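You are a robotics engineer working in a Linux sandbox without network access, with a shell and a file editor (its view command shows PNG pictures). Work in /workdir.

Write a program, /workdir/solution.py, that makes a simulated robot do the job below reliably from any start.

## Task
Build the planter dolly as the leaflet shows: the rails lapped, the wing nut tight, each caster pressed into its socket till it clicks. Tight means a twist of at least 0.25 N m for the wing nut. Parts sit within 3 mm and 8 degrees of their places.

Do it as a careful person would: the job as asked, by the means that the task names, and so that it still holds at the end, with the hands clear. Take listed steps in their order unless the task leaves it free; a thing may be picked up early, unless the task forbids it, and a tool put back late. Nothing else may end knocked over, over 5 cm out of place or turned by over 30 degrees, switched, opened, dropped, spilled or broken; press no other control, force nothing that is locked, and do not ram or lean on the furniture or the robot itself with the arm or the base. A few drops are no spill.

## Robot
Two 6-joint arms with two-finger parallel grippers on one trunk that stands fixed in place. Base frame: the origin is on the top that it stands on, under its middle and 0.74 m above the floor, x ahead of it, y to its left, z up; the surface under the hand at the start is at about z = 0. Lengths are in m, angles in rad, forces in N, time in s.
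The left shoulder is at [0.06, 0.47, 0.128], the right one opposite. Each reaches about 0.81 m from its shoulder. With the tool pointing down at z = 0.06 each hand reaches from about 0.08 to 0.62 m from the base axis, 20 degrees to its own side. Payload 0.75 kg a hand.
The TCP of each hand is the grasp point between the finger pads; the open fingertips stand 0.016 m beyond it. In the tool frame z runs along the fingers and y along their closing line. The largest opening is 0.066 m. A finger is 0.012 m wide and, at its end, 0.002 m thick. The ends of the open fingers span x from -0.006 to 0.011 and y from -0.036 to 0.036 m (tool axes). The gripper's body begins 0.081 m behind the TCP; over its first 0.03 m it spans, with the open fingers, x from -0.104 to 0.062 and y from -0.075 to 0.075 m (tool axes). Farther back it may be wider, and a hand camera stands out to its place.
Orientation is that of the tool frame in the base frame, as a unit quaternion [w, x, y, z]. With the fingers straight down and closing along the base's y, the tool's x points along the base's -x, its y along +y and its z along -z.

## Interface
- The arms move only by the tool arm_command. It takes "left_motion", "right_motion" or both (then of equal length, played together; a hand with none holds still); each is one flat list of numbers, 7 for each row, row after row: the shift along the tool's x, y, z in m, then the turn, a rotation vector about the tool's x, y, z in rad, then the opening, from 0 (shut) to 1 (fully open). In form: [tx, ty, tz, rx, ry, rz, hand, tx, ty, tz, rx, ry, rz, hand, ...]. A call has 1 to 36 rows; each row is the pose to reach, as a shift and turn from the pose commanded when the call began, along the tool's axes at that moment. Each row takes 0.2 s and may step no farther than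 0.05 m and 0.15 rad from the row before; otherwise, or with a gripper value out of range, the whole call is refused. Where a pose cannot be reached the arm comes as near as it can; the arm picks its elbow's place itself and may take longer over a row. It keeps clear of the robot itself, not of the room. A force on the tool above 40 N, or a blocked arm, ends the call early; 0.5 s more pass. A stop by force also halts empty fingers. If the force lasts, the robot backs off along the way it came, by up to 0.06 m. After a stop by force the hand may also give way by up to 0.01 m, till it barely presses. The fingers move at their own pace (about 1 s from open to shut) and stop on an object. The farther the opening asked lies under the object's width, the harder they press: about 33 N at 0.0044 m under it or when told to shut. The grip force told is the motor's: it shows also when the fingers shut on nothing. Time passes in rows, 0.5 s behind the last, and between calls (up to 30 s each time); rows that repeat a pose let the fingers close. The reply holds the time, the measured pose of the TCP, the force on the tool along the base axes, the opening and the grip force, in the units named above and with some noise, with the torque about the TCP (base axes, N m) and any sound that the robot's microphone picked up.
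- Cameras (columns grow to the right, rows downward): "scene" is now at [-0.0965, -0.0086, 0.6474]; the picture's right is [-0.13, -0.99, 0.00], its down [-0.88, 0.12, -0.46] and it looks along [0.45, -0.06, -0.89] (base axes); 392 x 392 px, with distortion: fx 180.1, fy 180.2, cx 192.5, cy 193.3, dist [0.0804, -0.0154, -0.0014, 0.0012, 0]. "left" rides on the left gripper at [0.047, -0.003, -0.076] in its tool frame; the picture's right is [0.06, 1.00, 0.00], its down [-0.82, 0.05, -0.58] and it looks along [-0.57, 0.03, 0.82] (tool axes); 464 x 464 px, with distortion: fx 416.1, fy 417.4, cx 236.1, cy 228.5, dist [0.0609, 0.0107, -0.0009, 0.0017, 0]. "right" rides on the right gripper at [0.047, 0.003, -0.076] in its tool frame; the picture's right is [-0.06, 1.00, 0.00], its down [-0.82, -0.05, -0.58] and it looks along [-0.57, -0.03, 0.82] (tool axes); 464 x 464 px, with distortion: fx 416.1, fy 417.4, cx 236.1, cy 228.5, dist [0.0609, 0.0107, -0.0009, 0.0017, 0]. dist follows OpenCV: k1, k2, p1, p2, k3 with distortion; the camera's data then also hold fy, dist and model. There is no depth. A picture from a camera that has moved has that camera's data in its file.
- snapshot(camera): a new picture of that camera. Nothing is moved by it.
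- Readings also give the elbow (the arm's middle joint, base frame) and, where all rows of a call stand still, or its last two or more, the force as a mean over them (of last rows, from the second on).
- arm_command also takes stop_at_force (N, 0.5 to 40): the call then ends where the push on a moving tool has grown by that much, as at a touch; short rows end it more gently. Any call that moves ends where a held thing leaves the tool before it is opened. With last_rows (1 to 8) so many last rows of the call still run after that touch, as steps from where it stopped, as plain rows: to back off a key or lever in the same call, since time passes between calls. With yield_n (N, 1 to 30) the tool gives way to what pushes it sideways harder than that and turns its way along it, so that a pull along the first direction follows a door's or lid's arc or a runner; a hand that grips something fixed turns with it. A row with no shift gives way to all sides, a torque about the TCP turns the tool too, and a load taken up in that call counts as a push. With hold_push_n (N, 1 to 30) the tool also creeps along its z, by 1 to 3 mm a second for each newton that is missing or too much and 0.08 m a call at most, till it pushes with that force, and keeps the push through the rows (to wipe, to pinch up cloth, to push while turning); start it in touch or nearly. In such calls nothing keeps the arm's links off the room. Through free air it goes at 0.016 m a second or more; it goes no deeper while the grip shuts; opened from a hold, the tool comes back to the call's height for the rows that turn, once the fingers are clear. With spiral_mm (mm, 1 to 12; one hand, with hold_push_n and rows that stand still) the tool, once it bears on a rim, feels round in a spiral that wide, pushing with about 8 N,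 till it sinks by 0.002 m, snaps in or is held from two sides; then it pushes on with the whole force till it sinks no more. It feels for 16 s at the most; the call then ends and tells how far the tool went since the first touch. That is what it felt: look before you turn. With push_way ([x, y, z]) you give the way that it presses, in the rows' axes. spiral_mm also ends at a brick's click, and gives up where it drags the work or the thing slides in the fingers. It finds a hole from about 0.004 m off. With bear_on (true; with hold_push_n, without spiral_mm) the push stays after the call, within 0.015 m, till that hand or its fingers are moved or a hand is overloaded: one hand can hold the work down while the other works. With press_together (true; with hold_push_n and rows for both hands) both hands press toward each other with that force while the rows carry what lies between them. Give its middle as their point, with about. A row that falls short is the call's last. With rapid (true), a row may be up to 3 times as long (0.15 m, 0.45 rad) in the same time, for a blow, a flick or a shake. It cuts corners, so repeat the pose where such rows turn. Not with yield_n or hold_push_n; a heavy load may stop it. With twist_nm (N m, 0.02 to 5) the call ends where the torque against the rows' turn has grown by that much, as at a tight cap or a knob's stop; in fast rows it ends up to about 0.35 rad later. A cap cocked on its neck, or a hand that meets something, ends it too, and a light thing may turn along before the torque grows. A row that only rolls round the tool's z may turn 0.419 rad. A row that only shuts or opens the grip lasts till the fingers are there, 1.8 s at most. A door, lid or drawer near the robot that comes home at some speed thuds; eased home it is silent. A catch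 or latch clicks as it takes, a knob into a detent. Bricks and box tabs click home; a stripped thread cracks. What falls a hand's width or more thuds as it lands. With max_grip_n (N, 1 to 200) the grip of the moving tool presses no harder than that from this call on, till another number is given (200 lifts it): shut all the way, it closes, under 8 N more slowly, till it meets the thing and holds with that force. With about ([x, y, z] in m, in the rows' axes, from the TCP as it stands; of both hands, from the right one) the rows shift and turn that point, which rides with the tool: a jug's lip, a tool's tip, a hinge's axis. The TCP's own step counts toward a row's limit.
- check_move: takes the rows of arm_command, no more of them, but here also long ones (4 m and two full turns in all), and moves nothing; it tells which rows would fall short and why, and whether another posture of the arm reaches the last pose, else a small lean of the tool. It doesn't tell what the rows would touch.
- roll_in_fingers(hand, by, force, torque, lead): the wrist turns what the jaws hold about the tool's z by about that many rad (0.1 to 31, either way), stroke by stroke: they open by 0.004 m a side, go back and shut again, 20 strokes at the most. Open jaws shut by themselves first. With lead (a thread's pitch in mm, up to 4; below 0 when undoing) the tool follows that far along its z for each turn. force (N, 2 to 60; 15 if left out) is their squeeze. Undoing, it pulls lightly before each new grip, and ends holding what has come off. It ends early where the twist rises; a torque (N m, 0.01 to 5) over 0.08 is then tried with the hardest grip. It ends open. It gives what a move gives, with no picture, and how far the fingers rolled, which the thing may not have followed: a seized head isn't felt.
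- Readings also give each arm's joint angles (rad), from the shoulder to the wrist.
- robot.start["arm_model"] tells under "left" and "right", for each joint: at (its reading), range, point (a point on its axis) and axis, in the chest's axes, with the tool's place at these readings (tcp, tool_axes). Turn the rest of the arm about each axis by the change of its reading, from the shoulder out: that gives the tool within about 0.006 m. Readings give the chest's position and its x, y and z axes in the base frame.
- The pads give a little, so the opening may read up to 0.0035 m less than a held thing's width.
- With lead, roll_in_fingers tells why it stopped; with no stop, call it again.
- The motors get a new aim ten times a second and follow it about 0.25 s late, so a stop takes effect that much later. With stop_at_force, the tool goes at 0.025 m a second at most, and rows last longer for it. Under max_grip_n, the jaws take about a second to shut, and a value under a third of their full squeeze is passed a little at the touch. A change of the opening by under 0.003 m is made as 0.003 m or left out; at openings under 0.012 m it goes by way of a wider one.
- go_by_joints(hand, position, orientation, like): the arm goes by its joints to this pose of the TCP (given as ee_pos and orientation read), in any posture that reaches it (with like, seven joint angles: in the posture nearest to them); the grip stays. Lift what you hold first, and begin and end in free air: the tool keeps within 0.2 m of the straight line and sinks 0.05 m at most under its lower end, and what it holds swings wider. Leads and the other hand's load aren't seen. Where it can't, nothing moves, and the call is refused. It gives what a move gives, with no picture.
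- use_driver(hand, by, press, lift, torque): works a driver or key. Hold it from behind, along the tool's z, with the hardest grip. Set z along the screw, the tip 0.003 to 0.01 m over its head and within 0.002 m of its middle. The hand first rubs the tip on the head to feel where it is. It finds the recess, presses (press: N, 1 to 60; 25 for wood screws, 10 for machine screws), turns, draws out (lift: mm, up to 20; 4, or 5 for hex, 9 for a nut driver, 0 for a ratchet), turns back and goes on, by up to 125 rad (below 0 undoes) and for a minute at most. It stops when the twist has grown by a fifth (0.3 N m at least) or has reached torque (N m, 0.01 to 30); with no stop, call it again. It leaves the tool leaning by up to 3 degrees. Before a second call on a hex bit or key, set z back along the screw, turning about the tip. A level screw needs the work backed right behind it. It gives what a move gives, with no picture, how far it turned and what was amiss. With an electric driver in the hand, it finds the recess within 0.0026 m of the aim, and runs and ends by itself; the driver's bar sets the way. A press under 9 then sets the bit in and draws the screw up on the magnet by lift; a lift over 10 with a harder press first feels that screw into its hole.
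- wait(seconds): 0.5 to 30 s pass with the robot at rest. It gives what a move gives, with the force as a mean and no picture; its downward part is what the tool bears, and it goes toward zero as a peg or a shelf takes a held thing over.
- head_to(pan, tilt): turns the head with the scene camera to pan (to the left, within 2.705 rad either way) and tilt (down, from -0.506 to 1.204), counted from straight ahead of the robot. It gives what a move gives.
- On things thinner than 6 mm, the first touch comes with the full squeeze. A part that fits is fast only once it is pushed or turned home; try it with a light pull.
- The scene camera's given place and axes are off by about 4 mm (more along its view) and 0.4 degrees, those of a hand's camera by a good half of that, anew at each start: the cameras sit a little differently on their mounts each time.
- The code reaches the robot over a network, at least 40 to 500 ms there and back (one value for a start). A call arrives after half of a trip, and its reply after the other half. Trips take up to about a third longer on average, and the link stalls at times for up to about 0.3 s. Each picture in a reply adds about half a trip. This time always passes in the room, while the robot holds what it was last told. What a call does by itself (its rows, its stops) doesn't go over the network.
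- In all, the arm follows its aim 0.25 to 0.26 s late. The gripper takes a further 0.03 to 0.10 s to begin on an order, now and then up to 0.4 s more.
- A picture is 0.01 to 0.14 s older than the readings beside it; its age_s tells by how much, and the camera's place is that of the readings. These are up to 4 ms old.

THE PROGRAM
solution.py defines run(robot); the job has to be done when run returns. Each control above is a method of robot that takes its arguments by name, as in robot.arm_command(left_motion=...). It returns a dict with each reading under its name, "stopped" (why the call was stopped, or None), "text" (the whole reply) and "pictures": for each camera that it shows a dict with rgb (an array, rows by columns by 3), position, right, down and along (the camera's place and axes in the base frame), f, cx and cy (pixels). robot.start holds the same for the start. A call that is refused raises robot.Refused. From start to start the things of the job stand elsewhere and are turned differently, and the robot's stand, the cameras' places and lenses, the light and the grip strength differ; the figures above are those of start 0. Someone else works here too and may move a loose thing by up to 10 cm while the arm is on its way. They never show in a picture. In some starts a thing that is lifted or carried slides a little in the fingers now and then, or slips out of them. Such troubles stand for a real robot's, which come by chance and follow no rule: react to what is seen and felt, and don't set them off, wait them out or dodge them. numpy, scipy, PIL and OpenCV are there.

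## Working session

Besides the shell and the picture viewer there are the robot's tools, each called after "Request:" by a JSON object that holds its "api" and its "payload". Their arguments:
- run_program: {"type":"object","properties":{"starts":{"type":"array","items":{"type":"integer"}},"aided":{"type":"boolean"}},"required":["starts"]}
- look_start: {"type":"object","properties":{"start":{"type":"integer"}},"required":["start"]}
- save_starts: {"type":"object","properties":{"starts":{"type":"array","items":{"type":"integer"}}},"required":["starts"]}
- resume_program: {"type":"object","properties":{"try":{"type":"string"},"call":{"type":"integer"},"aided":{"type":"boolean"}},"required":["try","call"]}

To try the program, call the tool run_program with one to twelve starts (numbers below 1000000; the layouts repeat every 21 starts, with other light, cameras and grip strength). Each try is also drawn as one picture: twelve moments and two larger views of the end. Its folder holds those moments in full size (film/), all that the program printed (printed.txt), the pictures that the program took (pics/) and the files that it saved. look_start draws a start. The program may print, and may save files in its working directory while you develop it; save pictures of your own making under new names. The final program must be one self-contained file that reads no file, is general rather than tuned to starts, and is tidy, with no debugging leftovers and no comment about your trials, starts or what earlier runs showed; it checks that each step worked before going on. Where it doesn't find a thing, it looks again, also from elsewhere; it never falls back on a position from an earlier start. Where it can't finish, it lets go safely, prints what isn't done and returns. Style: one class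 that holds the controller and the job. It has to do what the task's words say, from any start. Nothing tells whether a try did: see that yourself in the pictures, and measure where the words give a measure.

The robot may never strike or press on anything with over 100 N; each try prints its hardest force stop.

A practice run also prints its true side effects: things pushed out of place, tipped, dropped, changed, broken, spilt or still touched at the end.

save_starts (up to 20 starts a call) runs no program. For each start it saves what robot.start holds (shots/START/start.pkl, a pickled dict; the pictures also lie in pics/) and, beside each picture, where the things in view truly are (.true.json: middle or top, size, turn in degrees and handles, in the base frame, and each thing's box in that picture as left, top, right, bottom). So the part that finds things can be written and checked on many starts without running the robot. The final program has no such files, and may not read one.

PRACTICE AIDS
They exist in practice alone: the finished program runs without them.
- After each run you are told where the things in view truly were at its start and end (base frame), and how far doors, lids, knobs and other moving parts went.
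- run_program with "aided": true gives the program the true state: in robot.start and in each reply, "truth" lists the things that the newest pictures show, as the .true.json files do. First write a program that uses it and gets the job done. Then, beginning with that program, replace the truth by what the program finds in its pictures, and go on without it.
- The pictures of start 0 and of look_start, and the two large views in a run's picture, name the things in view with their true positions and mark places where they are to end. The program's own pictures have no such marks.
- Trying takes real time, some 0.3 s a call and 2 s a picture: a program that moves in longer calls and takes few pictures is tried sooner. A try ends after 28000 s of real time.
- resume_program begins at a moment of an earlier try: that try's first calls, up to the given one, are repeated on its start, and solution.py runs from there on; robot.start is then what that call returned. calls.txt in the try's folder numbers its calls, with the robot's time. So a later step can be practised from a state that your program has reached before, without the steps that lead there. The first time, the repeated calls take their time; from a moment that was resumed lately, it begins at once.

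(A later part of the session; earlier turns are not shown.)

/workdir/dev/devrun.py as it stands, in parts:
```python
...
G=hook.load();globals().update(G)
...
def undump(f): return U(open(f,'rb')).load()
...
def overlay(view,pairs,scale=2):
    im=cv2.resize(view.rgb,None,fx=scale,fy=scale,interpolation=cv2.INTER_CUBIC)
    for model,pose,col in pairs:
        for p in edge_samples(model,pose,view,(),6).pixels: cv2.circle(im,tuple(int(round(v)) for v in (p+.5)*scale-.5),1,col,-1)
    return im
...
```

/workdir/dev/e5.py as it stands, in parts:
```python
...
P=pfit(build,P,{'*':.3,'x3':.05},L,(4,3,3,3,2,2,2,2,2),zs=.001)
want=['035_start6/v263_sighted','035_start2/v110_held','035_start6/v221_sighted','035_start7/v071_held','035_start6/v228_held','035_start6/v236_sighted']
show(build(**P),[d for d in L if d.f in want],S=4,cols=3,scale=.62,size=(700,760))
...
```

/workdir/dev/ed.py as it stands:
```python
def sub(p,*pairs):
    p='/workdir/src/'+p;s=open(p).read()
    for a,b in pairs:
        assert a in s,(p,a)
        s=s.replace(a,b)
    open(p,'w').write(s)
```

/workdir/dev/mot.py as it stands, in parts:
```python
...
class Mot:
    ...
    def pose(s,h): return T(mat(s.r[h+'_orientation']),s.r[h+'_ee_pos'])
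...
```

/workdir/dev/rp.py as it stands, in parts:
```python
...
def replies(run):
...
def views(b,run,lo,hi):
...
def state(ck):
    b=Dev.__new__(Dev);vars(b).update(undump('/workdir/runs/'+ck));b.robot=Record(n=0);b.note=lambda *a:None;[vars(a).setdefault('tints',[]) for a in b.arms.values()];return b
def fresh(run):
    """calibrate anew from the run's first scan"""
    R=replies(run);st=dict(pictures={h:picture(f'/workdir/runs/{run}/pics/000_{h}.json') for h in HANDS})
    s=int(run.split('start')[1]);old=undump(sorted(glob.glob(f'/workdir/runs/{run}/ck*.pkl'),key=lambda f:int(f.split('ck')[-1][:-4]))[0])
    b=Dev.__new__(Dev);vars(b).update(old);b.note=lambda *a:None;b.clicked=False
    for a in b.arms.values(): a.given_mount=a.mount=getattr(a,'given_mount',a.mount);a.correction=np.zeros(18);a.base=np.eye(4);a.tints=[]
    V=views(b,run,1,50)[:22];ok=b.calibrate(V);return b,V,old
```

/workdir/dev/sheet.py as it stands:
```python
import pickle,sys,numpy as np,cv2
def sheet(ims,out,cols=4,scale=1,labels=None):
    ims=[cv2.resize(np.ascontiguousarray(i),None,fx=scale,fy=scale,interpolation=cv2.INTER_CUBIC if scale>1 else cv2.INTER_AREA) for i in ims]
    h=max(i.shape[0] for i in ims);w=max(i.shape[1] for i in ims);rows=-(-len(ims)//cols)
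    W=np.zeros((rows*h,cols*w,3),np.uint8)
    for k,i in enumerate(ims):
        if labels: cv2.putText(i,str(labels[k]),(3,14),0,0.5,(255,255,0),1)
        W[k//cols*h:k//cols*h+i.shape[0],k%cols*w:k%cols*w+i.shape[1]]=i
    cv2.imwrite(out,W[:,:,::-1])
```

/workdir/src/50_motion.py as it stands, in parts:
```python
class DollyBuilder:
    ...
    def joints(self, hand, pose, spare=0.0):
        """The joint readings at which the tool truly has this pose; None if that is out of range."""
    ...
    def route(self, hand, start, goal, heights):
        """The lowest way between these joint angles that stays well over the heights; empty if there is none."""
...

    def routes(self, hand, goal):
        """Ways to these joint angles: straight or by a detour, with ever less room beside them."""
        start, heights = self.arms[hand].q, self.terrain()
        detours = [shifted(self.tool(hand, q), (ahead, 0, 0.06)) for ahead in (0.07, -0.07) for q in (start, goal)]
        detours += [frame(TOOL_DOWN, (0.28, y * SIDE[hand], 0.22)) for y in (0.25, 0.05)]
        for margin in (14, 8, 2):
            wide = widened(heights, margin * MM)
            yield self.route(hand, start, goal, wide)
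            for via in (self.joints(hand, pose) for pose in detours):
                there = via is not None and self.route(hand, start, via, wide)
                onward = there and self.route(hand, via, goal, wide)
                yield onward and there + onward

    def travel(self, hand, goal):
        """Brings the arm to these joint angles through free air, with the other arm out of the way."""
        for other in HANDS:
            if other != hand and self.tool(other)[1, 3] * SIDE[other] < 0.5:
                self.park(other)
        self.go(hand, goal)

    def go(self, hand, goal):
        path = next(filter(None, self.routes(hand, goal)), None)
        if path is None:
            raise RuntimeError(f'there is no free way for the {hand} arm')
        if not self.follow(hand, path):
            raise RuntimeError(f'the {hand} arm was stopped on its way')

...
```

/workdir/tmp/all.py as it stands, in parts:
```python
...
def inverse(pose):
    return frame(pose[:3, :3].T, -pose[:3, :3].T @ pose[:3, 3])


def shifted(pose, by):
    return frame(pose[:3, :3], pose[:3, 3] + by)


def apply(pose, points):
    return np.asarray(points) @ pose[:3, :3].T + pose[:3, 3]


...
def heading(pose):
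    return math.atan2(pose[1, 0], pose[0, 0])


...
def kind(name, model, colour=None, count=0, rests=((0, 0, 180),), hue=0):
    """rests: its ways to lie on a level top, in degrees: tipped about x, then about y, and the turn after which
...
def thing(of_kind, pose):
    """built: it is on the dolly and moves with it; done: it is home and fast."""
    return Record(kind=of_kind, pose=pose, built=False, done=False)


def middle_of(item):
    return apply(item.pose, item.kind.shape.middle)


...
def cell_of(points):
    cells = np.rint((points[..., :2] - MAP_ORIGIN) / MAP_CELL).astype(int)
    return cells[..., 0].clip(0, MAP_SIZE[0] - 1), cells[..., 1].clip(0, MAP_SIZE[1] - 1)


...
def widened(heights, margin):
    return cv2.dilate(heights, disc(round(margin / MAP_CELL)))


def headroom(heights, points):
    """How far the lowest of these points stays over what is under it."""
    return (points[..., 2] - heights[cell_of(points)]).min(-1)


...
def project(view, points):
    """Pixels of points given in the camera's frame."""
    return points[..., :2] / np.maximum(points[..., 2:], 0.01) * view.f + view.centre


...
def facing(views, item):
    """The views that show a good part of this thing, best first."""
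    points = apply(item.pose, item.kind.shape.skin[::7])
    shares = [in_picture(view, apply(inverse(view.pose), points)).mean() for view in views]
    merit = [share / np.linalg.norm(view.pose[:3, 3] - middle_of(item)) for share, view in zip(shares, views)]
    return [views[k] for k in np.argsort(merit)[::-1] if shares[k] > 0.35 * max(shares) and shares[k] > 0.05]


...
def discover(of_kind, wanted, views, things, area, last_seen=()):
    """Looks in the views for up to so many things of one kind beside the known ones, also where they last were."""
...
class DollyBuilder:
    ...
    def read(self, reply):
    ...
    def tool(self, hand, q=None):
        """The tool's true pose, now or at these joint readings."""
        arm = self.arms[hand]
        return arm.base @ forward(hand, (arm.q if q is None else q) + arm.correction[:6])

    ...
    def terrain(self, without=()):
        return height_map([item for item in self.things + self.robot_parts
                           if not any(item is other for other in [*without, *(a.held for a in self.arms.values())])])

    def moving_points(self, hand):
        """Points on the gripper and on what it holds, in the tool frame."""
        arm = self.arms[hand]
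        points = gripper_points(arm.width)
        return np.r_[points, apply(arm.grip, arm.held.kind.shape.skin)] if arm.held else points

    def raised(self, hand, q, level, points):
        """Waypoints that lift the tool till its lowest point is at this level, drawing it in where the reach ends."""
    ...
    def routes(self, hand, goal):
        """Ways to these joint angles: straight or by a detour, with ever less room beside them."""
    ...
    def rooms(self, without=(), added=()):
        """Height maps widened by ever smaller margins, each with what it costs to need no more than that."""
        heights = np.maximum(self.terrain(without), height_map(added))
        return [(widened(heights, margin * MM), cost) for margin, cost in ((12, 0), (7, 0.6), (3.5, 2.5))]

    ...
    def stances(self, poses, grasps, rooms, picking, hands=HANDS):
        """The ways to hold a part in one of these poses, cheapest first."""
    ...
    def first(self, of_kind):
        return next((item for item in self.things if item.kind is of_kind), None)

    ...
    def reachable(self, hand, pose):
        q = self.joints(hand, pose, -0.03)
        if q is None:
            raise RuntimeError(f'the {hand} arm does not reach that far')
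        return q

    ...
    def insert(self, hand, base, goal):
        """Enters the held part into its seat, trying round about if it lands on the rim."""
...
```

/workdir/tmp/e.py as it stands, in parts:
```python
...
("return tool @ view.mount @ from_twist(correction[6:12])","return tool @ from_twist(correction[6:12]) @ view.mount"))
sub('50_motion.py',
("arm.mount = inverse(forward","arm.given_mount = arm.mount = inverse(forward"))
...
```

```bash
cd /workdir; awk '{n=substr($1,2)+0} n>=155 && n<=178 || n>=228 && n<=237' runs/035_start7/detail.txt | cut -c1-150; ls runs/035_start7 runs/035_start7/film | head -80 | tr '\n' ' '; cat > dev/e6.py <<'E'
from rp import *
b=state('035_start7/ck227.pkl')
for i in b.things: print(i.kind.name,(i.pose[:3,3]*1000).round(1),round(heading(i.pose)/DEG,1),i.pose[2,:3].round(3),i.built,i.done)
R=replies('035_start7')
for n in (176,236,297):
    b.read(R[n]);
    for h in HANDS: print(n,h,(b.tool(h)[:3,3]*1000).round(1),b.tool(h)[:3,:3].round(2).tolist(),b.arms[h].width)
E
cd dev; python3 e6.py
```

```text
#155 held cross rail score 0.70/0.43 seen 108 [[ 0.3  0.  -0. ] mm [ 0.  -2.3  0.2] deg]
#155 sighted bolt rail score 0.60/0.48 seen 49 0.872 [[ 0.1  0.1 -0. ] mm [-0.  -0.  -0.1] deg]
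#158 settle [-0.07  1.07 -2.06]
#159 settle [ 0.64  0.52 -0.49]
#160 settle [ 0.57  0.49 -0.02]
#161 settle [-0.06 -0.33 -0.05]
#162 feed [ 0.06 -0.41 -3.53] [-3.5  9.1  3.9]
#163 feed [-0.58 -1.44 -8.62] [-5.3 10.5  3.2]
#164 feed [ -1.02  -1.42 -10.41] [ 0.9 -3.3 11. ]
#165 feed [ -1.02  -1.51 -10.5 ] [ 2.5 -6.  16.9]
#166 insert cross rail 1.3j 10.502
#168 CK  t=319
#172 settle [-0.49  0.02 -0.58]
#173 feed [ 1.47 -0.79 13.32] [-1.  -3.5  5.5]
#174 feed [ 1.51 -0.63 13.15] [ -2.6 -12.7  11. ]
#176 press 8 [ 0.61 -0.67 13.43] [ 3.1  8.7 15.2] False False
#177 press 8 [ 0.61 -0.77 13.43] [ 3.5  9.2 15.4] False False
#230 settle [ 0.12 -1.22 -0.33]
#231 settle [-0.78 -0.64 -1.32]
#232 settle [-0.26 -0.51 -1.43]
#233 feed [ 0.73  0.67 13.32] [ -2.8 -10.4   5.4]
#234 feed [ 0.73  0.82 13.35] [-0.9 -7.3 11.3]
#236 press 8 [-0.63 -2.46 11.1 ] [-1.5 -4.4  8.9] False False
#237 press 8 [-0.74 -2.63 11.14] [-2.  -4.7 10.2] False False
runs/035_start7: arms.pkl calls.txt ck168.pkl ck227.pkl ck287.pkl ck47.pkl ck92.pkl detail.txt film film.png pics printed.txt replies.txt solution.py v049_sighted.jpg v049_sighted.pkl v055_held.jpg v055_held.pkl v063_sighted.jpg v063_sighted.pkl v071_held.jpg v071_held.pkl v078_sighted.jpg v078_sighted.pkl v087_held.jpg v087_held.pkl v095_sighted.jpg v095_sighted.pkl v103_held.jpg v103_held.pkl v103_sighted.jpg v103_sighted.pkl v116_held.jpg v116_held.pkl v116_sighted.jpg v116_sighted.pkl v129_held.jpg v129_held.pkl v129_sighted.jpg v129_sighted.pkl v143_held.jpg v143_held.pkl v143_sighted.jpg v143_sighted.pkl v155_held.jpg v155_held.pkl v155_sighted.jpg v155_sighted.pkl  runs/035_start7/film: 00_0s.png 01_30s.png 02_56s.png 03_88s.png 04_146s.png 05_182s.png 06_235s.png 07_275s.png 08_344s.png 09_432s.png 10_526s.png 11_634s.png bolt rail [209.2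 -60.5   0.1] 105.1 [0. 0. 1.] True False
cross rail [209.  -60.7   0. ] 13.6 [-0.  0.  1.] True False
leaflet [ 598.3 -143.6    0.1] -2.1 [-0.  0.  1.] False False
caster block [ 294.4 -434.8    0.2] 78.7 [0. 0. 1.] False False
caster block [ 211.3 -415.3   -0.3] 89.9 [0. 0. 1.] False False
socket block [277.6 124.6   0.2] 89.9 [-0. -0.  1.] False False
socket [201.8 228.3  -0.2] 0.0 [ 0. -0.  1.] False False
socket [ 292.7 -175.2   -0.1] 0.1 [-0. -0.  1.] False False
socket [227.1 298.3  -0.4] -0.5 [-0. -0.  1.] False False
socket [448.1 -33.2  -0.4] -2.5 [0. 0. 1.] False False
caster [ 481.7 -250.5   13.5] -155.3 [-0.  1. -0.] False False
caster [ 246.  -277.6   13.5] -147.8 [-0.  1. -0.] False False
caster [ 324.6 -338.6   13.1] -113.2 [ 0.  1. -0.] False False
caster [ 119.3 -209.    13.1] -119.5 [-0.  1. -0.] False False
wing nut [ 159.6 -149.5   -0.2] 61.1 [0. 0. 1.] False False
176 left [274.7 621.4 239. ] [[-0.82, -0.57, 0.01], [-0.57, 0.82, -0.02], [0.0, -0.02, -1.0]] 0.0587
176 right [192.1 -61.2  55.3] [[0.27, -0.96, -0.01], [-0.96, -0.27, -0.02], [0.02, 0.01, -1.0]] 0.0
236 left [282.  616.9 237.3] [[-0.82, -0.57, 0.01], [-0.57, 0.82, -0.01], [-0.01, -0.01, -1.0]] 0.0657
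236 right [190.  -63.2  53. ] [[0.23, -0.97, -0.01], [-0.97, -0.23, -0.02], [0.02, 0.01, -1.0]] 0.0
297 left [281.5 617.4 241. ] [[-0.83, -0.56, 0.01], [-0.56, 0.83, -0.01], [-0.01, -0.01, -1.0]] 0.0657
297 right [191.1 -60.7  53.4] [[0.25, -0.97, -0.01], [-0.97, -0.25, -0.03], [0.03, 0.01, -1.0]] 0.0
```

```bash
cd /workdir; cat > dev/e7.py <<'E'
from rp import *
b=state('035_start7/ck227.pkl');a=undump('/workdir/runs/035_start7/arms.pkl')
for h in HANDS: b.arms[h].given_mount=b.arms[h].mount
ims=[];lab=[]
for lo,hi in((178,227),(238,287)):
    V=views(b,'035_start7',lo,hi);cr=b.first(CROSS_RAIL)
    for v in facing(V,thing(NUT,shifted(cr.pose,UP*.02)))[:3]:
        c=(project(v,apply(inverse(v.pose),cr.pose[:3,3]+UP*.02))*3).astype(int)
        im=np.pad(cv2.resize(v.rgb,None,fx=3,fy=3,interpolation=cv2.INTER_CUBIC),((230,230),(230,230),(0,0)));ims.append(im[c[1]:c[1]+460,c[0]:c[0]+460]);lab.append(v.n)
sheet(ims,'/workdir/tmp/a.png',3,1,lab)
E
cd dev; python3 e7.py
```

```text
(no output)
```

View /workdir/tmp/a.png

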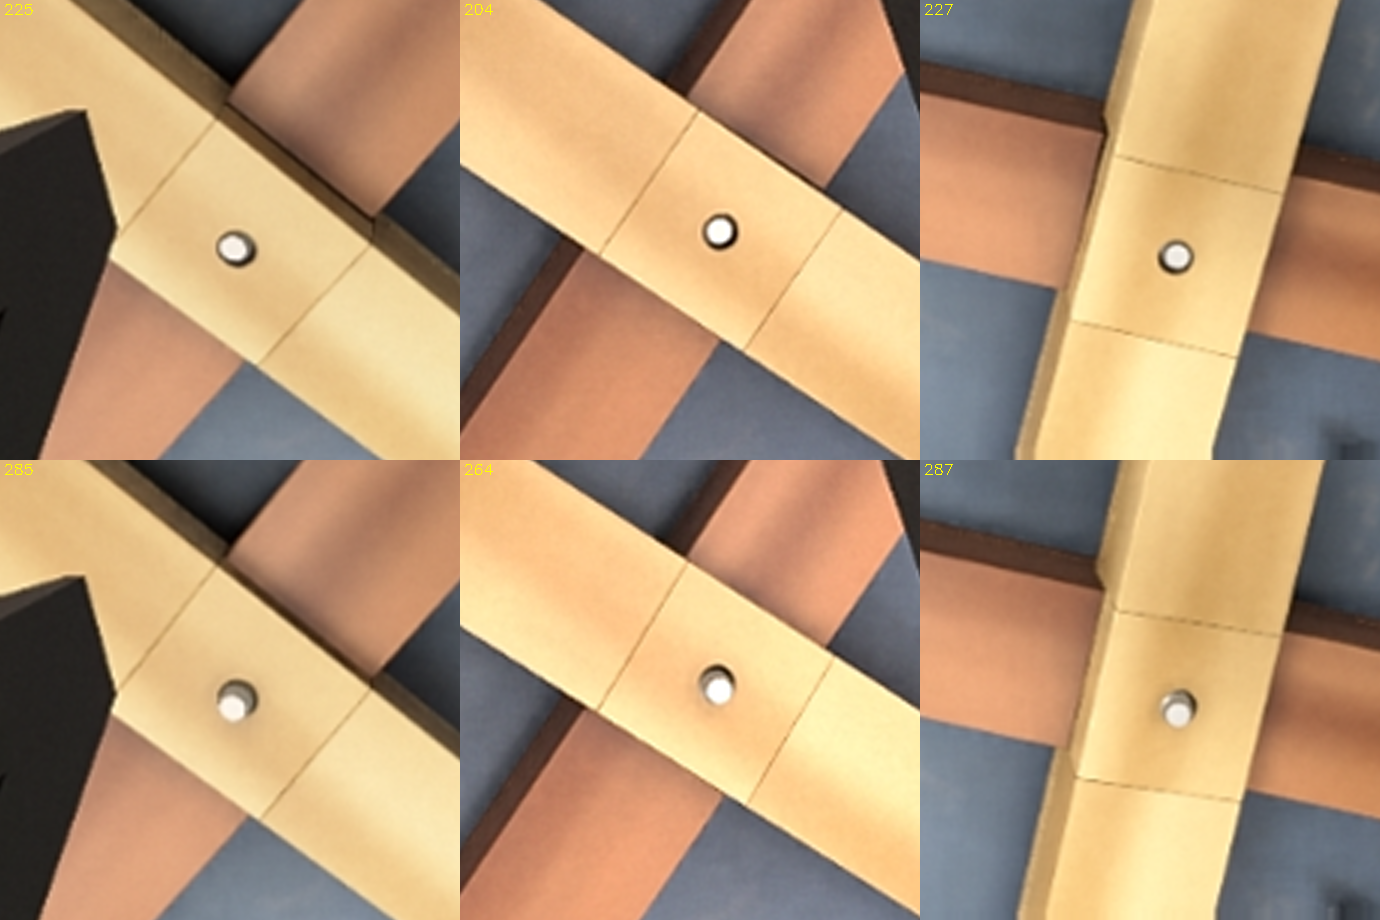

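```bash
cd /workdir; for r in runs/03[0-5]_start*; do [ -f $r/detail.txt ] && { echo $r; grep -E "insert cross" $r/detail.txt | tr '\n' ';' | sed 's/insert cross rail//g'; n=$(grep -n "insert cross" $r/detail.txt | tail -1 | cut -d: -f1); [ -n "$n" ] && tail -n +$n $r/detail.txt | grep -m2 press | cut -c1-45 | tr '\n' ';'; echo; }; done; awk '{n=substr($1,2)+0} n>=103 && n<=154' runs/035_start7/detail.txt | grep -E "feed|insert" | cut -c1-150
```

```text
runs/032_start0

runs/033_start1
#245  0 27.518;#260 press 8 [-0.09 -0.78  0.53] [ 0.1 -1.6 1;#261 press 8 [-0.08 -0.74  0.53] [ 0.9 -1.  1;
runs/033_start2

runs/034_start1

runs/035_start2
#85  0 27.186;#98 press 8 [-0.04 -0.34  1.3 ] [ 3.  -4.4 15;#99 press 8 [-0.04 -0.24  1.3 ] [-1.1  2.1 11;
runs/035_start3
#106  0 24.606;#120 press 8 [-0.31  1.58  2.97] [-1.5  3.8 1;#121 press 8 [-0.4   1.67  2.96] [ 1.8 -3.2 1;
runs/035_start4
#190  0 26.990;#205 press 8 [-1.66 -2.51  1.25] [ 1.1  5.1 1;#206 press 8 [-1.66 -2.51  1.25] [ 1.7  8.2 1;
runs/035_start5
#103  0 -6.498;#122  0 26.609;#136 press 8 [ 0.81  1.07 -0.11] [ 4.8  8.2 1;#137 press 8 [ 0.83  1.03 -0.1 ] [ 1.4  0.8 1;
runs/035_start6
#203  0 16.274;#217 press 8 [-0.27 -1.5   1.26] [-2.1 -2.  1;#218 press 8 [-0.27 -1.4   1.26] [-1.9 -2.  1;
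runs/035_start7
#114  0 -0.437;#127  0 0.601;#141  1.300 1.057;#153  -1.300 3.014;#166  1.3j 10.502;#176 press 8 [ 0.61 -0.67 13.43] [ 3.1  8.7 1;#177 press 8 [ 0.61 -0.77 13.43] [ 3.5  9.2 1;
#112 feed [-0.47 -0.59  1.06] [-5.2 11.6 -2.5]
#113 feed [-0.06 -1.6   0.44] [-0.8  0.9  0.9]
#114 insert cross rail 0 -0.437
#125 feed [-1.27  2.27 -1.11] [-5.3 11.9 -2.1]
#126 feed [ 0.5  -1.62 -0.6 ] [-6.6 14.9 -0.3]
#127 insert cross rail 0 0.601
#138 feed [0.72 0.14 1.22] [-0.1  1.6  0.9]
#139 feed [ 0.13  0.9  -0.54] [-5.9 16.9 -1.4]
#140 feed [ 0.11  0.59 -1.06] [-4.  11.7  3.8]
#141 insert cross rail 1.300 1.057
#150 feed [-0.31 -0.22 -0.77] [-6.4 17.1 -3.2]
#151 feed [-0.25 -0.68 -2.54] [ 2.6 -7.5  6. ]
#152 feed [-0.24  0.2  -3.01] [-3.  10.6  3.3]
#153 insert cross rail -1.300 3.014
```

```bash
cd /workdir; for s in 2 4 6; do echo == $s; cat runs/035_start$s/printed.txt; grep -E "survey" runs/035_start$s/detail.txt | cut -c1-12 | tr '\n' ' '; echo; done
```

```text
== 2
Setback: the socket does not go in
Setback: there is no free way for the left arm
Setback: the socket is not where it was
Setback: the socket is not where it was
Setback: the caster does not go in
Setback: the socket is not where it was
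Not fitted: 3 x caster
#1083 END t=1873 cpu=145
#47 survey [ #483 survey  #713 survey  #778 survey  #919 survey  #1061 survey 
== 4
Setback: the cross rail is not where it was
Setback: the socket is not where it was
Setback: the socket is not where it was
Setback: there is no free way for the right arm
Setback: the socket is not where it was
Setback: the caster slipped out of the fingers
Setback: the socket is not where it was
Not fitted: 1 x caster
#1091 END t=2165 cpu=162
#47 survey [ #115 survey  #629 survey  #807 survey  #951 survey  #1006 survey #1052 survey 
== 6
Setback: the fingers missed the socket
Setback: the socket is not where it was
Setback: the socket is not where it was
Setback: the socket is not where it was
Not fitted: 4 x caster
#764 END t=1464 cpu=137
#96 survey [ #154 survey  #674 survey  #741 survey  
```

```bash
cd /workdir; echo S2; awk '{n=substr($1,2)+0} n>=655 && n<=668' runs/035_start2/detail.txt | cut -c1-150; echo S4;  awk '{n=substr($1,2)+0} n>=818 && n<=905' runs/035_start4/detail.txt | cut -c1-150 | grep -v settle; echo S4b; awk '{n=substr($1,2)+0} n>=952 && n<=962' runs/035_start4/detail.txt | cut -c1-150; echo S6; awk '{n=substr($1,2)+0} n>=96 && n<=112' runs/035_start6/detail.txt | cut -c1-150
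```

```text
S2
#655 settle [-0.11  1.34 -1.26]
#656 settle [ 0.1   1.13 -1.16]
#657 settle [0.2  0.42 0.01]
#658 shut left [[-0.2  0.1 -0.4] mm [-0.2 -0.3 -0.5] deg] 44.800
#660 held caster score 0.44/0.41 seen 346 [[-0.6 -0.7 -0. ] mm [-0.1  0.9  0.1] deg]
#663 settle [-0.06 -0.35  0.33]
#663 down left [[0.3 0.3 0.1] mm [0.1 0.  0.1] deg]
S4
#820 held caster score 0.41/0.37 seen 236 [[ 0.9  0.6 -1.5] mm [ 0.1 -1.8 -0.8] deg]
#820 sighted socket score 0.69/0.62 seen 62 0.989 [[-1.8 -0.1  0. ] mm [ 0. -0. -0.] deg]
#826 feed [-1.17  0.88  0.12] [ 3.6 -7.2 -1.3]
#827 feed [ 0.28  1.17 -2.02] [-1.1 -1.2  5.5]
#828 feed [ 1.42  1.88 -2.34] [-0.4 -4.2 11.5]
#829 feed [ 3.07  2.67 -3.55] [-2.7 -2.8 14.4]
#830 insert caster 0 3.546
#832 held caster score 0.43/0.36 seen 243 [[ 0.4 -0.  -0.4] mm [-0.4 -2.5 -0.4] deg]
#832 sighted socket score 0.70/0.63 seen 61 0.990 [[-0.4  0.5  0. ] mm [ 0. -0. -0.] deg]
#841 feed [ 0.41 -0.1  -0.45] [-0.2  0.8  2.1]
#842 feed [ 1.02 -1.08 -4.94] [ 3.2 -5.3  0. ]
#843 feed [-0.06 -0.24 -7.95] [ 0.2 -0.1  2.7]
#844 feed [ -0.18   0.44 -11.1 ] [-0.7 -0.2  2.3]
#845 feed [ -0.22   0.61 -14.56] [-1.  1.  3.]
#846 feed [ -0.27   0.4  -17.72] [-1.8  1.2  3. ]
#847 feed [  0.05   0.07 -21.55] [-0.3  0.7  3.1]
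#848 feed [  0.29   0.45 -24.14] [-2.  -0.2  5.8]
#849 feed [  0.52   0.61 -24.68] [-0.6 -1.3  9.7]
#850 feed [  0.71   0.76 -24.73] [ 0.4 -3.  11.6]
#851 feed [  1.45   1.03 -25.64] [ 2.9 -7.5 11.5]
#852 insert caster 0 25.639
#854 CK  t=1594
S4b
#954 settle [ 0.23 -2.51 -1.  ]
#955 settle [ 0.19  0.06 -0.74]
#956 feed [ 0.19  0.68 12.27] [-0.4 -2.9  1.8]
#957 feed [0.39 1.05 9.09] [ 0.4 -0.6  2.3]
#958 feed [0.4  1.36 5.32] [-0.3  0.8  3.1]
#959 feed [0.21 0.96 2.45] [-0.2  2.1  3.6]
#960 feed [0.01 0.9  0.96] [ 1.1 -4.   7. ]
#961 feed [0.02 0.86 0.77] [-0.8  0.8 11.1]
#962 feed [0.02 0.86 0.77] [ 1.2 -2.4 12.5]
S6
#96 survey [('lea', [668, -282, 133]), ('bol', [445, -66, 20]), ('cro', [193, 20, 14]), ('cas', [217, -417, 18]), ('cas', [323, -457, 18]), ('soc', [2
#96 CK  t=255
#98 sighted socket score 0.68/0.63 seen 94 0.973 [[-0.9  0.1 -0. ] mm [ 0. -0.  0.] deg]
#101 settle [-1.37 -1.26 -1.47]
#102 settle [-1.08 -0.2  -1.26]
#103 settle [ 0.47  1.18 -0.53]
#104 settle [1.33 2.2  1.99]
#105 shut right [[-2.1  0.1 -1.9] mm [ 0.2 -0.4  0.2] deg] 0.000
```

```bash
cd /workdir; ls runs/035_start2/ck*; cat > dev/e8.py <<'E'
from rp import *
b=state('035_start4/ck854.pkl');b.mishaps=Counter()
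item=[i for i in b.things if i.built and not i.done][0]
ways=b.stances([shifted(item.pose,UP*16*MM)],PRESSES[item.kind.name],b.rooms([item]),True)
hand=ways[0].hand;print(hand,[ (h,(b.tool(h)[:3,3]*1000).round(),b.arms[h].q.round(2)) for h in HANDS],item.pose[:3,3])
goal=b.reachable(hand,shifted(item.pose@ways[0].grasp.pose,UP*HOVER));print(goal)
for h in HANDS:
  pts=b.moving_points(h)
  for lev in (.05,.08,.12,.16,.22): print(h,lev,b.raised(h,b.arms[h].q,lev,pts) is not None,b.raised(hand,goal,lev,pts) is not None)
  for m in (14,8,2): print(m,headroom(widened(b.terrain(),m*MM),apply(b.tool(h),pts)),headroom(widened(b.terrain(),m*MM),apply(b.tool(hand,goal),pts)))
b=state('035_start2/ck483.pkl');R=replies('035_start2');b.read(R[665]);print([ (h,(b.tool(h)[:3,3]*1000).round(),b.arms[h].q.round(2)) for h in HANDS])
for h in HANDS:
  pts=b.moving_points(h)
  for lev in (.05,.08,.12,.16,.22): print(h,lev,b.raised(h,b.arms[h].q,lev,pts) is not None,apply(b.tool(h),pts)[:,2].min())
E
cd dev; python3 e8.py; sed -n '660,670p' ../runs/035_start2/calls.txt | cut -c1-100
```

```text
runs/035_start2/ck100.pkl
runs/035_start2/ck1061.pkl
runs/035_start2/ck172.pkl
runs/035_start2/ck312.pkl
runs/035_start2/ck339.pkl
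runs/035_start2/ck351.pkl
runs/035_start2/ck47.pkl
runs/035_start2/ck483.pkl
runs/035_start2/ck519.pkl
runs/035_start2/ck533.pkl
runs/035_start2/ck557.pkl
runs/035_start2/ck569.pkl
runs/035_start2/ck60.pkl
runs/035_start2/ck634.pkl
runs/035_start2/ck648.pkl
runs/035_start2/ck713.pkl
runs/035_start2/ck778.pkl
runs/035_start2/ck823.pkl
runs/035_start2/ck835.pkl
runs/035_start2/ck87.pkl
runs/035_start2/ck919.pkl
660 1066.4 s snapshot
661 1067.9 s arm_command
662 1068.7 s arm_command
663 1069.7 s arm_command
664 1070.8 s arm_command
665 1072.0 s arm_command
666 1074.9 s arm_command
667 1076.3 s arm_command
668 1080.4 s arm_command
669 1080.5 s snapshot
670 1082.8 s arm_commandTraceback (most recent call last):
  File "/workdir/dev/e8.py", line 4, in <module>
    ways=b.stances([shifted(item.pose,UP*16*MM)],PRESSES[item.kind.name],b.rooms([item]),True)
                                                 ~~~~~~~^^^^^^^^^^^^^^^^
KeyError: 'bolt rail'
```

```bash
cd /workdir/dev; sed -i 's/item=\[i for i in b.things if i.built and not i.done\]\[0\]/item=[i for i in b.things if i.built and not i.done and i.kind is CASTER][0]/; s/035_start2\/ck483/035_start2\/ck648/' e8.py; python3 e8.py; awk '{n=substr($1,2)+0} n>=752 && n<=760 || n>=807 && n<=820' ../runs/035_start4/detail.txt | cut -c1-150; sed -n '852,862p' ../runs/035_start4/calls.txt
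```

```text
right [('left', array([280., 617., 237.]), array([ 0.61, -0.31,  1.87, -0.05,  1.59,  0.05])), ('right', array([  41., -122.,  120.]), array([ 2.12,  0.17,  2.09, -0.99,  1.39, -0.85]))] [ 0.05 -0.13  0.04]
[ 1.57 -0.02  1.83  0.06  1.32  1.77]
left 0.05 True True
left 0.08 True True
left 0.12 True True
left 0.16 True True
left 0.22 True True
14 0.2207871804169727 0.05283468760826748
8 0.2207871804169727 0.08899710025730007
2 0.2207871804169727 0.11497948948385589
right 0.05 True True
right 0.08 True True
right 0.12 True True
right 0.16 True True
right 0.22 True True
14 0.01912368770647467 0.04884530672316237
8 0.024706623814587006 0.05679238266446998
2 0.06482156302738608 0.09303112769012137
[('left', array([ 84., 154.,  66.]), array([-1.53,  0.02,  2.11,  0.07,  1.01, -1.53])), ('right', array([ 278., -620.,  244.]), array([-0.6 , -0.31,  1.84,  0.02,  1.62,  0.04]))]
left 0.05 True 0.05012361756610094
left 0.08 True 0.05012361756610094
left 0.12 True 0.05012361756610094
left 0.16 True 0.05012361756610094
left 0.22 True 0.05012361756610094
right 0.05 True 0.2281170442434081
right 0.08 True 0.2281170442434081
right 0.12 True 0.2281170442434081
right 0.16 True 0.2281170442434081
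right 0.22 True 0.2281170442434081
#753 held caster score 0.54/0.50 seen 322 [[ 0.1  0.  -0.3] mm [ 0.5 -1.5  0.1] deg]
#756 settle [-0.03  0.03  1.15]
#756 down right [[-0.   1.1 -0. ] mm [ 0.4  0.2 -0.3] deg]
#807 survey [('bol', [171, -91, 20]), ('cro', [171, -91, 13]), ('soc', [218, -207, 23]), ('soc', [127, 26, 23]), ('soc', [55, -133, 23]), ('soc', [290
#807 CK  t=1518
#809 sighted caster score 0.38/0.34 seen 208 0.968 [[-1.5  1.9  0.1] mm [-0. -0. -1.] deg]
#811 settle [-0.37 -0.81 -0.56]
#813 settle [ 0.47  1.09 -0.45]
#814 settle [ 0.25  1.42 -0.25]
#815 settle [ 0.17  1.09 -0.45]
#816 settle [-0.73 -1.34 -3.21]
#817 shut right [[3.  1.5 1.3] mm [-0.2  0.3  0.3] deg] 44.800
#820 held caster score 0.41/0.37 seen 236 [[ 0.9  0.6 -1.5] mm [ 0.1 -1.8 -0.8] deg]
#820 sighted socket score 0.69/0.62 seen 62 0.989 [[-1.8 -0.1  0. ] mm [ 0. -0. -0.] deg]
852 1591.8 s arm_command
853 1593.0 s arm_command
854 1594.3 s arm_command
855 1595.7 s arm_command
856 1597.2 s arm_command
857 1604.6 s arm_command
858 1606.6 s arm_command
859 1606.8 s snapshot
860 1609.4 s arm_command
861 1609.5 s snapshot
862 1612.7 s arm_command
```

```bash
cd /workdir/dev; cat > e9.py <<'E'
from rp import *
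b=state('035_start4/ck854.pkl');b.mishaps=Counter()
item=[i for i in b.things if i.built and not i.done and i.kind is CASTER][0]
ways=b.stances([shifted(item.pose,UP*16*MM)],PRESSES[item.kind.name],b.rooms([item]),True)
hand=ways[0].hand
goal=b.reachable(hand,shifted(item.pose@ways[0].grasp.pose,UP*HOVER))
t=time.time();print([len(p) if p else 0 for p in b.routes(hand,goal)],time.time()-t)
pts=b.moving_points(hand);H=widened(b.terrain(),2*MM)
for q in np.linspace(b.arms[hand].q,goal,9):
    P=apply(b.tool(hand,q),pts);r=P[:,2]-H[cell_of(P)];print(q.round(2),r.min().round(3),P[r.argmin()].round(3),pts[r.argmin()].round(3))
E
python3 e9.py
```

```text
[0, 0, 0, 0, 0, 0, 0, 0, 0, 0, 0, 0, 0, 0, 0, 0, 0, 0, 0, 0, 0] 0.24047470092773438
[ 2.12  0.17  2.09 -0.99  1.39 -0.85] 0.065 [ 0.06 -0.15  0.11] [-0.    0.03  0.01]
[ 2.05  0.15  2.06 -0.86  1.38 -0.52] 0.032 [ 0.05 -0.1   0.12] [-0.01 -0.03  0.  ]
[ 1.98  0.12  2.03 -0.73  1.37 -0.2 ] 0.042 [ 0.05 -0.1   0.13] [-0.01 -0.03 -0.02]
[ 1.92  0.1   1.99 -0.6   1.36  0.13] -0.541 [-0.02 -0.04  0.16] [-0.11 -0.02 -0.09]
[ 1.85  0.07  1.96 -0.47  1.35  0.46] -0.536 [-0.01 -0.03  0.16] [-0.11  0.03 -0.09]
[ 1.78  0.05  1.93 -0.34  1.34  0.79] -0.476 [ 0.03 -0.02  0.22] [-0.11  0.03 -0.12]
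[ 1.71  0.03  1.89 -0.21  1.34  1.12] 0.01 [ 0.04 -0.12  0.11] [0.   0.03 0.02]
[ 1.64  0.    1.86 -0.08  1.33  1.45] 0.031 [ 0.05 -0.1   0.12] [-0.    0.03  0.02]
[ 1.57 -0.02  1.83  0.06  1.32  1.77] 0.093 [ 0.05 -0.15  0.14] [ 0.   -0.03  0.02]
```

```bash
cd /workdir; python3 - <<'E'
import sys;sys.path.insert(0,'dev')
from ed import sub
s=open('src/50_motion.py').read()
a=s.index("    def routes(");b=s.index("    def travel(")
sub('50_motion.py',(s[a:b],'''    def routes(self, hand, goal):
        """Ways to these joint angles: straight or by a detour, with ever less room beside them."""
        ends, heights = (self.arms[hand].q, goal), self.terrain()
        detours = [[]] + [[self.joints(hand, shifted(self.tool(hand, q), (ahead, 0, 0.06))) for q in chosen]
                          for ahead in (0.07, -0.07, 0.15) for chosen in (ends[:1], ends[1:], ends)]
        detours += [[np.r_[pan * SIDE[hand], -0.2, 1.7, q[3:]] for q in ends] for pan in (-0.8, 0)]
        for margin in (14, 8, 2):
            wide = widened(heights, margin * MM)
            for stops in ([ends[0], *detour, goal] for detour in detours if all(q is not None for q in detour)):
                legs = [self.route(hand, *leg, wide) for leg in itertools.pairwise(stops)]
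                if all(legs):
                    yield sum(legs, [])

'''),("path = next(filter(None, self.routes(hand, goal)), None)","path = next(self.routes(hand, goal), None)"))
E
cd dev; python3 e9.py | head -1; cat > e10.py <<'E'
from rp import *
b,V,old=fresh('035_start4');b.area=old['area']
found=[]
import builtins
ex=G['examined']
def spy(item,*a):
    m=ex(item,*a)
    if m>.2: print('   ',item.kind.name,(middle_of(item)*1000).round(),round(heading(item.pose)/DEG),'%.2f'%m)
    return m
G['examined']=spy
for k in KINDS[:5]:
    found+=discover(k,k.count,V,found+b.robot_parts,b.area)
    print(k.name,[(middle_of(i)*1000).round() for i in found if i.kind is k])
sheet([overlay(v,[(i.kind.shape,i.pose,(0,255,0)) for i in found],1) for v in facing(V,found[2])[:3]],'/workdir/tmp/a.png',3,1)
E
python3 e10.py; grep -E "survey" ../runs/035_start4/detail.txt | head -2 | cut -c1-200
```

```text
[3, 5, 4, 2, 3, 3, 4] 0.4702789783477783
    leaflet [ 689. -193.  132.] 3 0.61
    leaflet [ 687. -186.  133.] -177 0.37
leaflet [array([ 689., -193.,  132.])]
    bolt rail [ 485. -137.   20.] 101 0.24
    bolt rail [160. 137.  20.] 113 0.49
    bolt rail [279. 158.  20.] 90 0.30
    bolt rail [279. 115.  20.] 90 0.26
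    bolt rail [279. 120.  20.] 90 0.26
    bolt rail [279. 119.  20.] 90 0.27
bolt rail [array([160., 137.,  20.])]
    cross rail [ 489. -136.   12.] 97 0.58
    cross rail [279. 112.  12.] 90 0.39
    cross rail [279. 112.  12.] 90 0.39
    cross rail [279. 119.  12.] 90 0.40
    cross rail [279. 124.  12.] 90 0.40
    cross rail [279. 125.  12.] 90 0.40
cross rail [array([ 489., -136.,   12.])]
    caster block [ 318. -466.   18.] 90 0.45
    caster block [ 318. -456.   18.] 90 0.72
    caster block [ 212. -415.   18.] 90 0.74
    caster block [ 282. -420.   18.] 0 0.22
    caster block [ 248. -451.   18.] 0 0.21
    caster block [ 282. -451.   18.] 0 0.21
caster block [array([ 212., -415.,   18.]), array([ 318., -456.,   18.])]
    socket block [279. 125.  14.] 90 0.71
socket block [array([279., 125.,  14.])]
#47 survey [('lea', [689, -194, 133]), ('bol', [160, 137, 20]), ('cro', [279, 119, 12]), ('cas', [212, -415, 18]), ('cas', [318, -456, 18]), ('soc', [482, -87, 13]), ('soc', [537, 73, 16]), ('soc', [1
#115 survey [('lea', [689, -194, 133]), ('bol', [489, -136, 20]), ('cro', [170, 78, 13]), ('cas', [212, -415, 18]), ('cas', [318, -456, 19]), ('soc', [279, 124, 14]), ('soc', [537, 74, 16]), ('soc', [
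```

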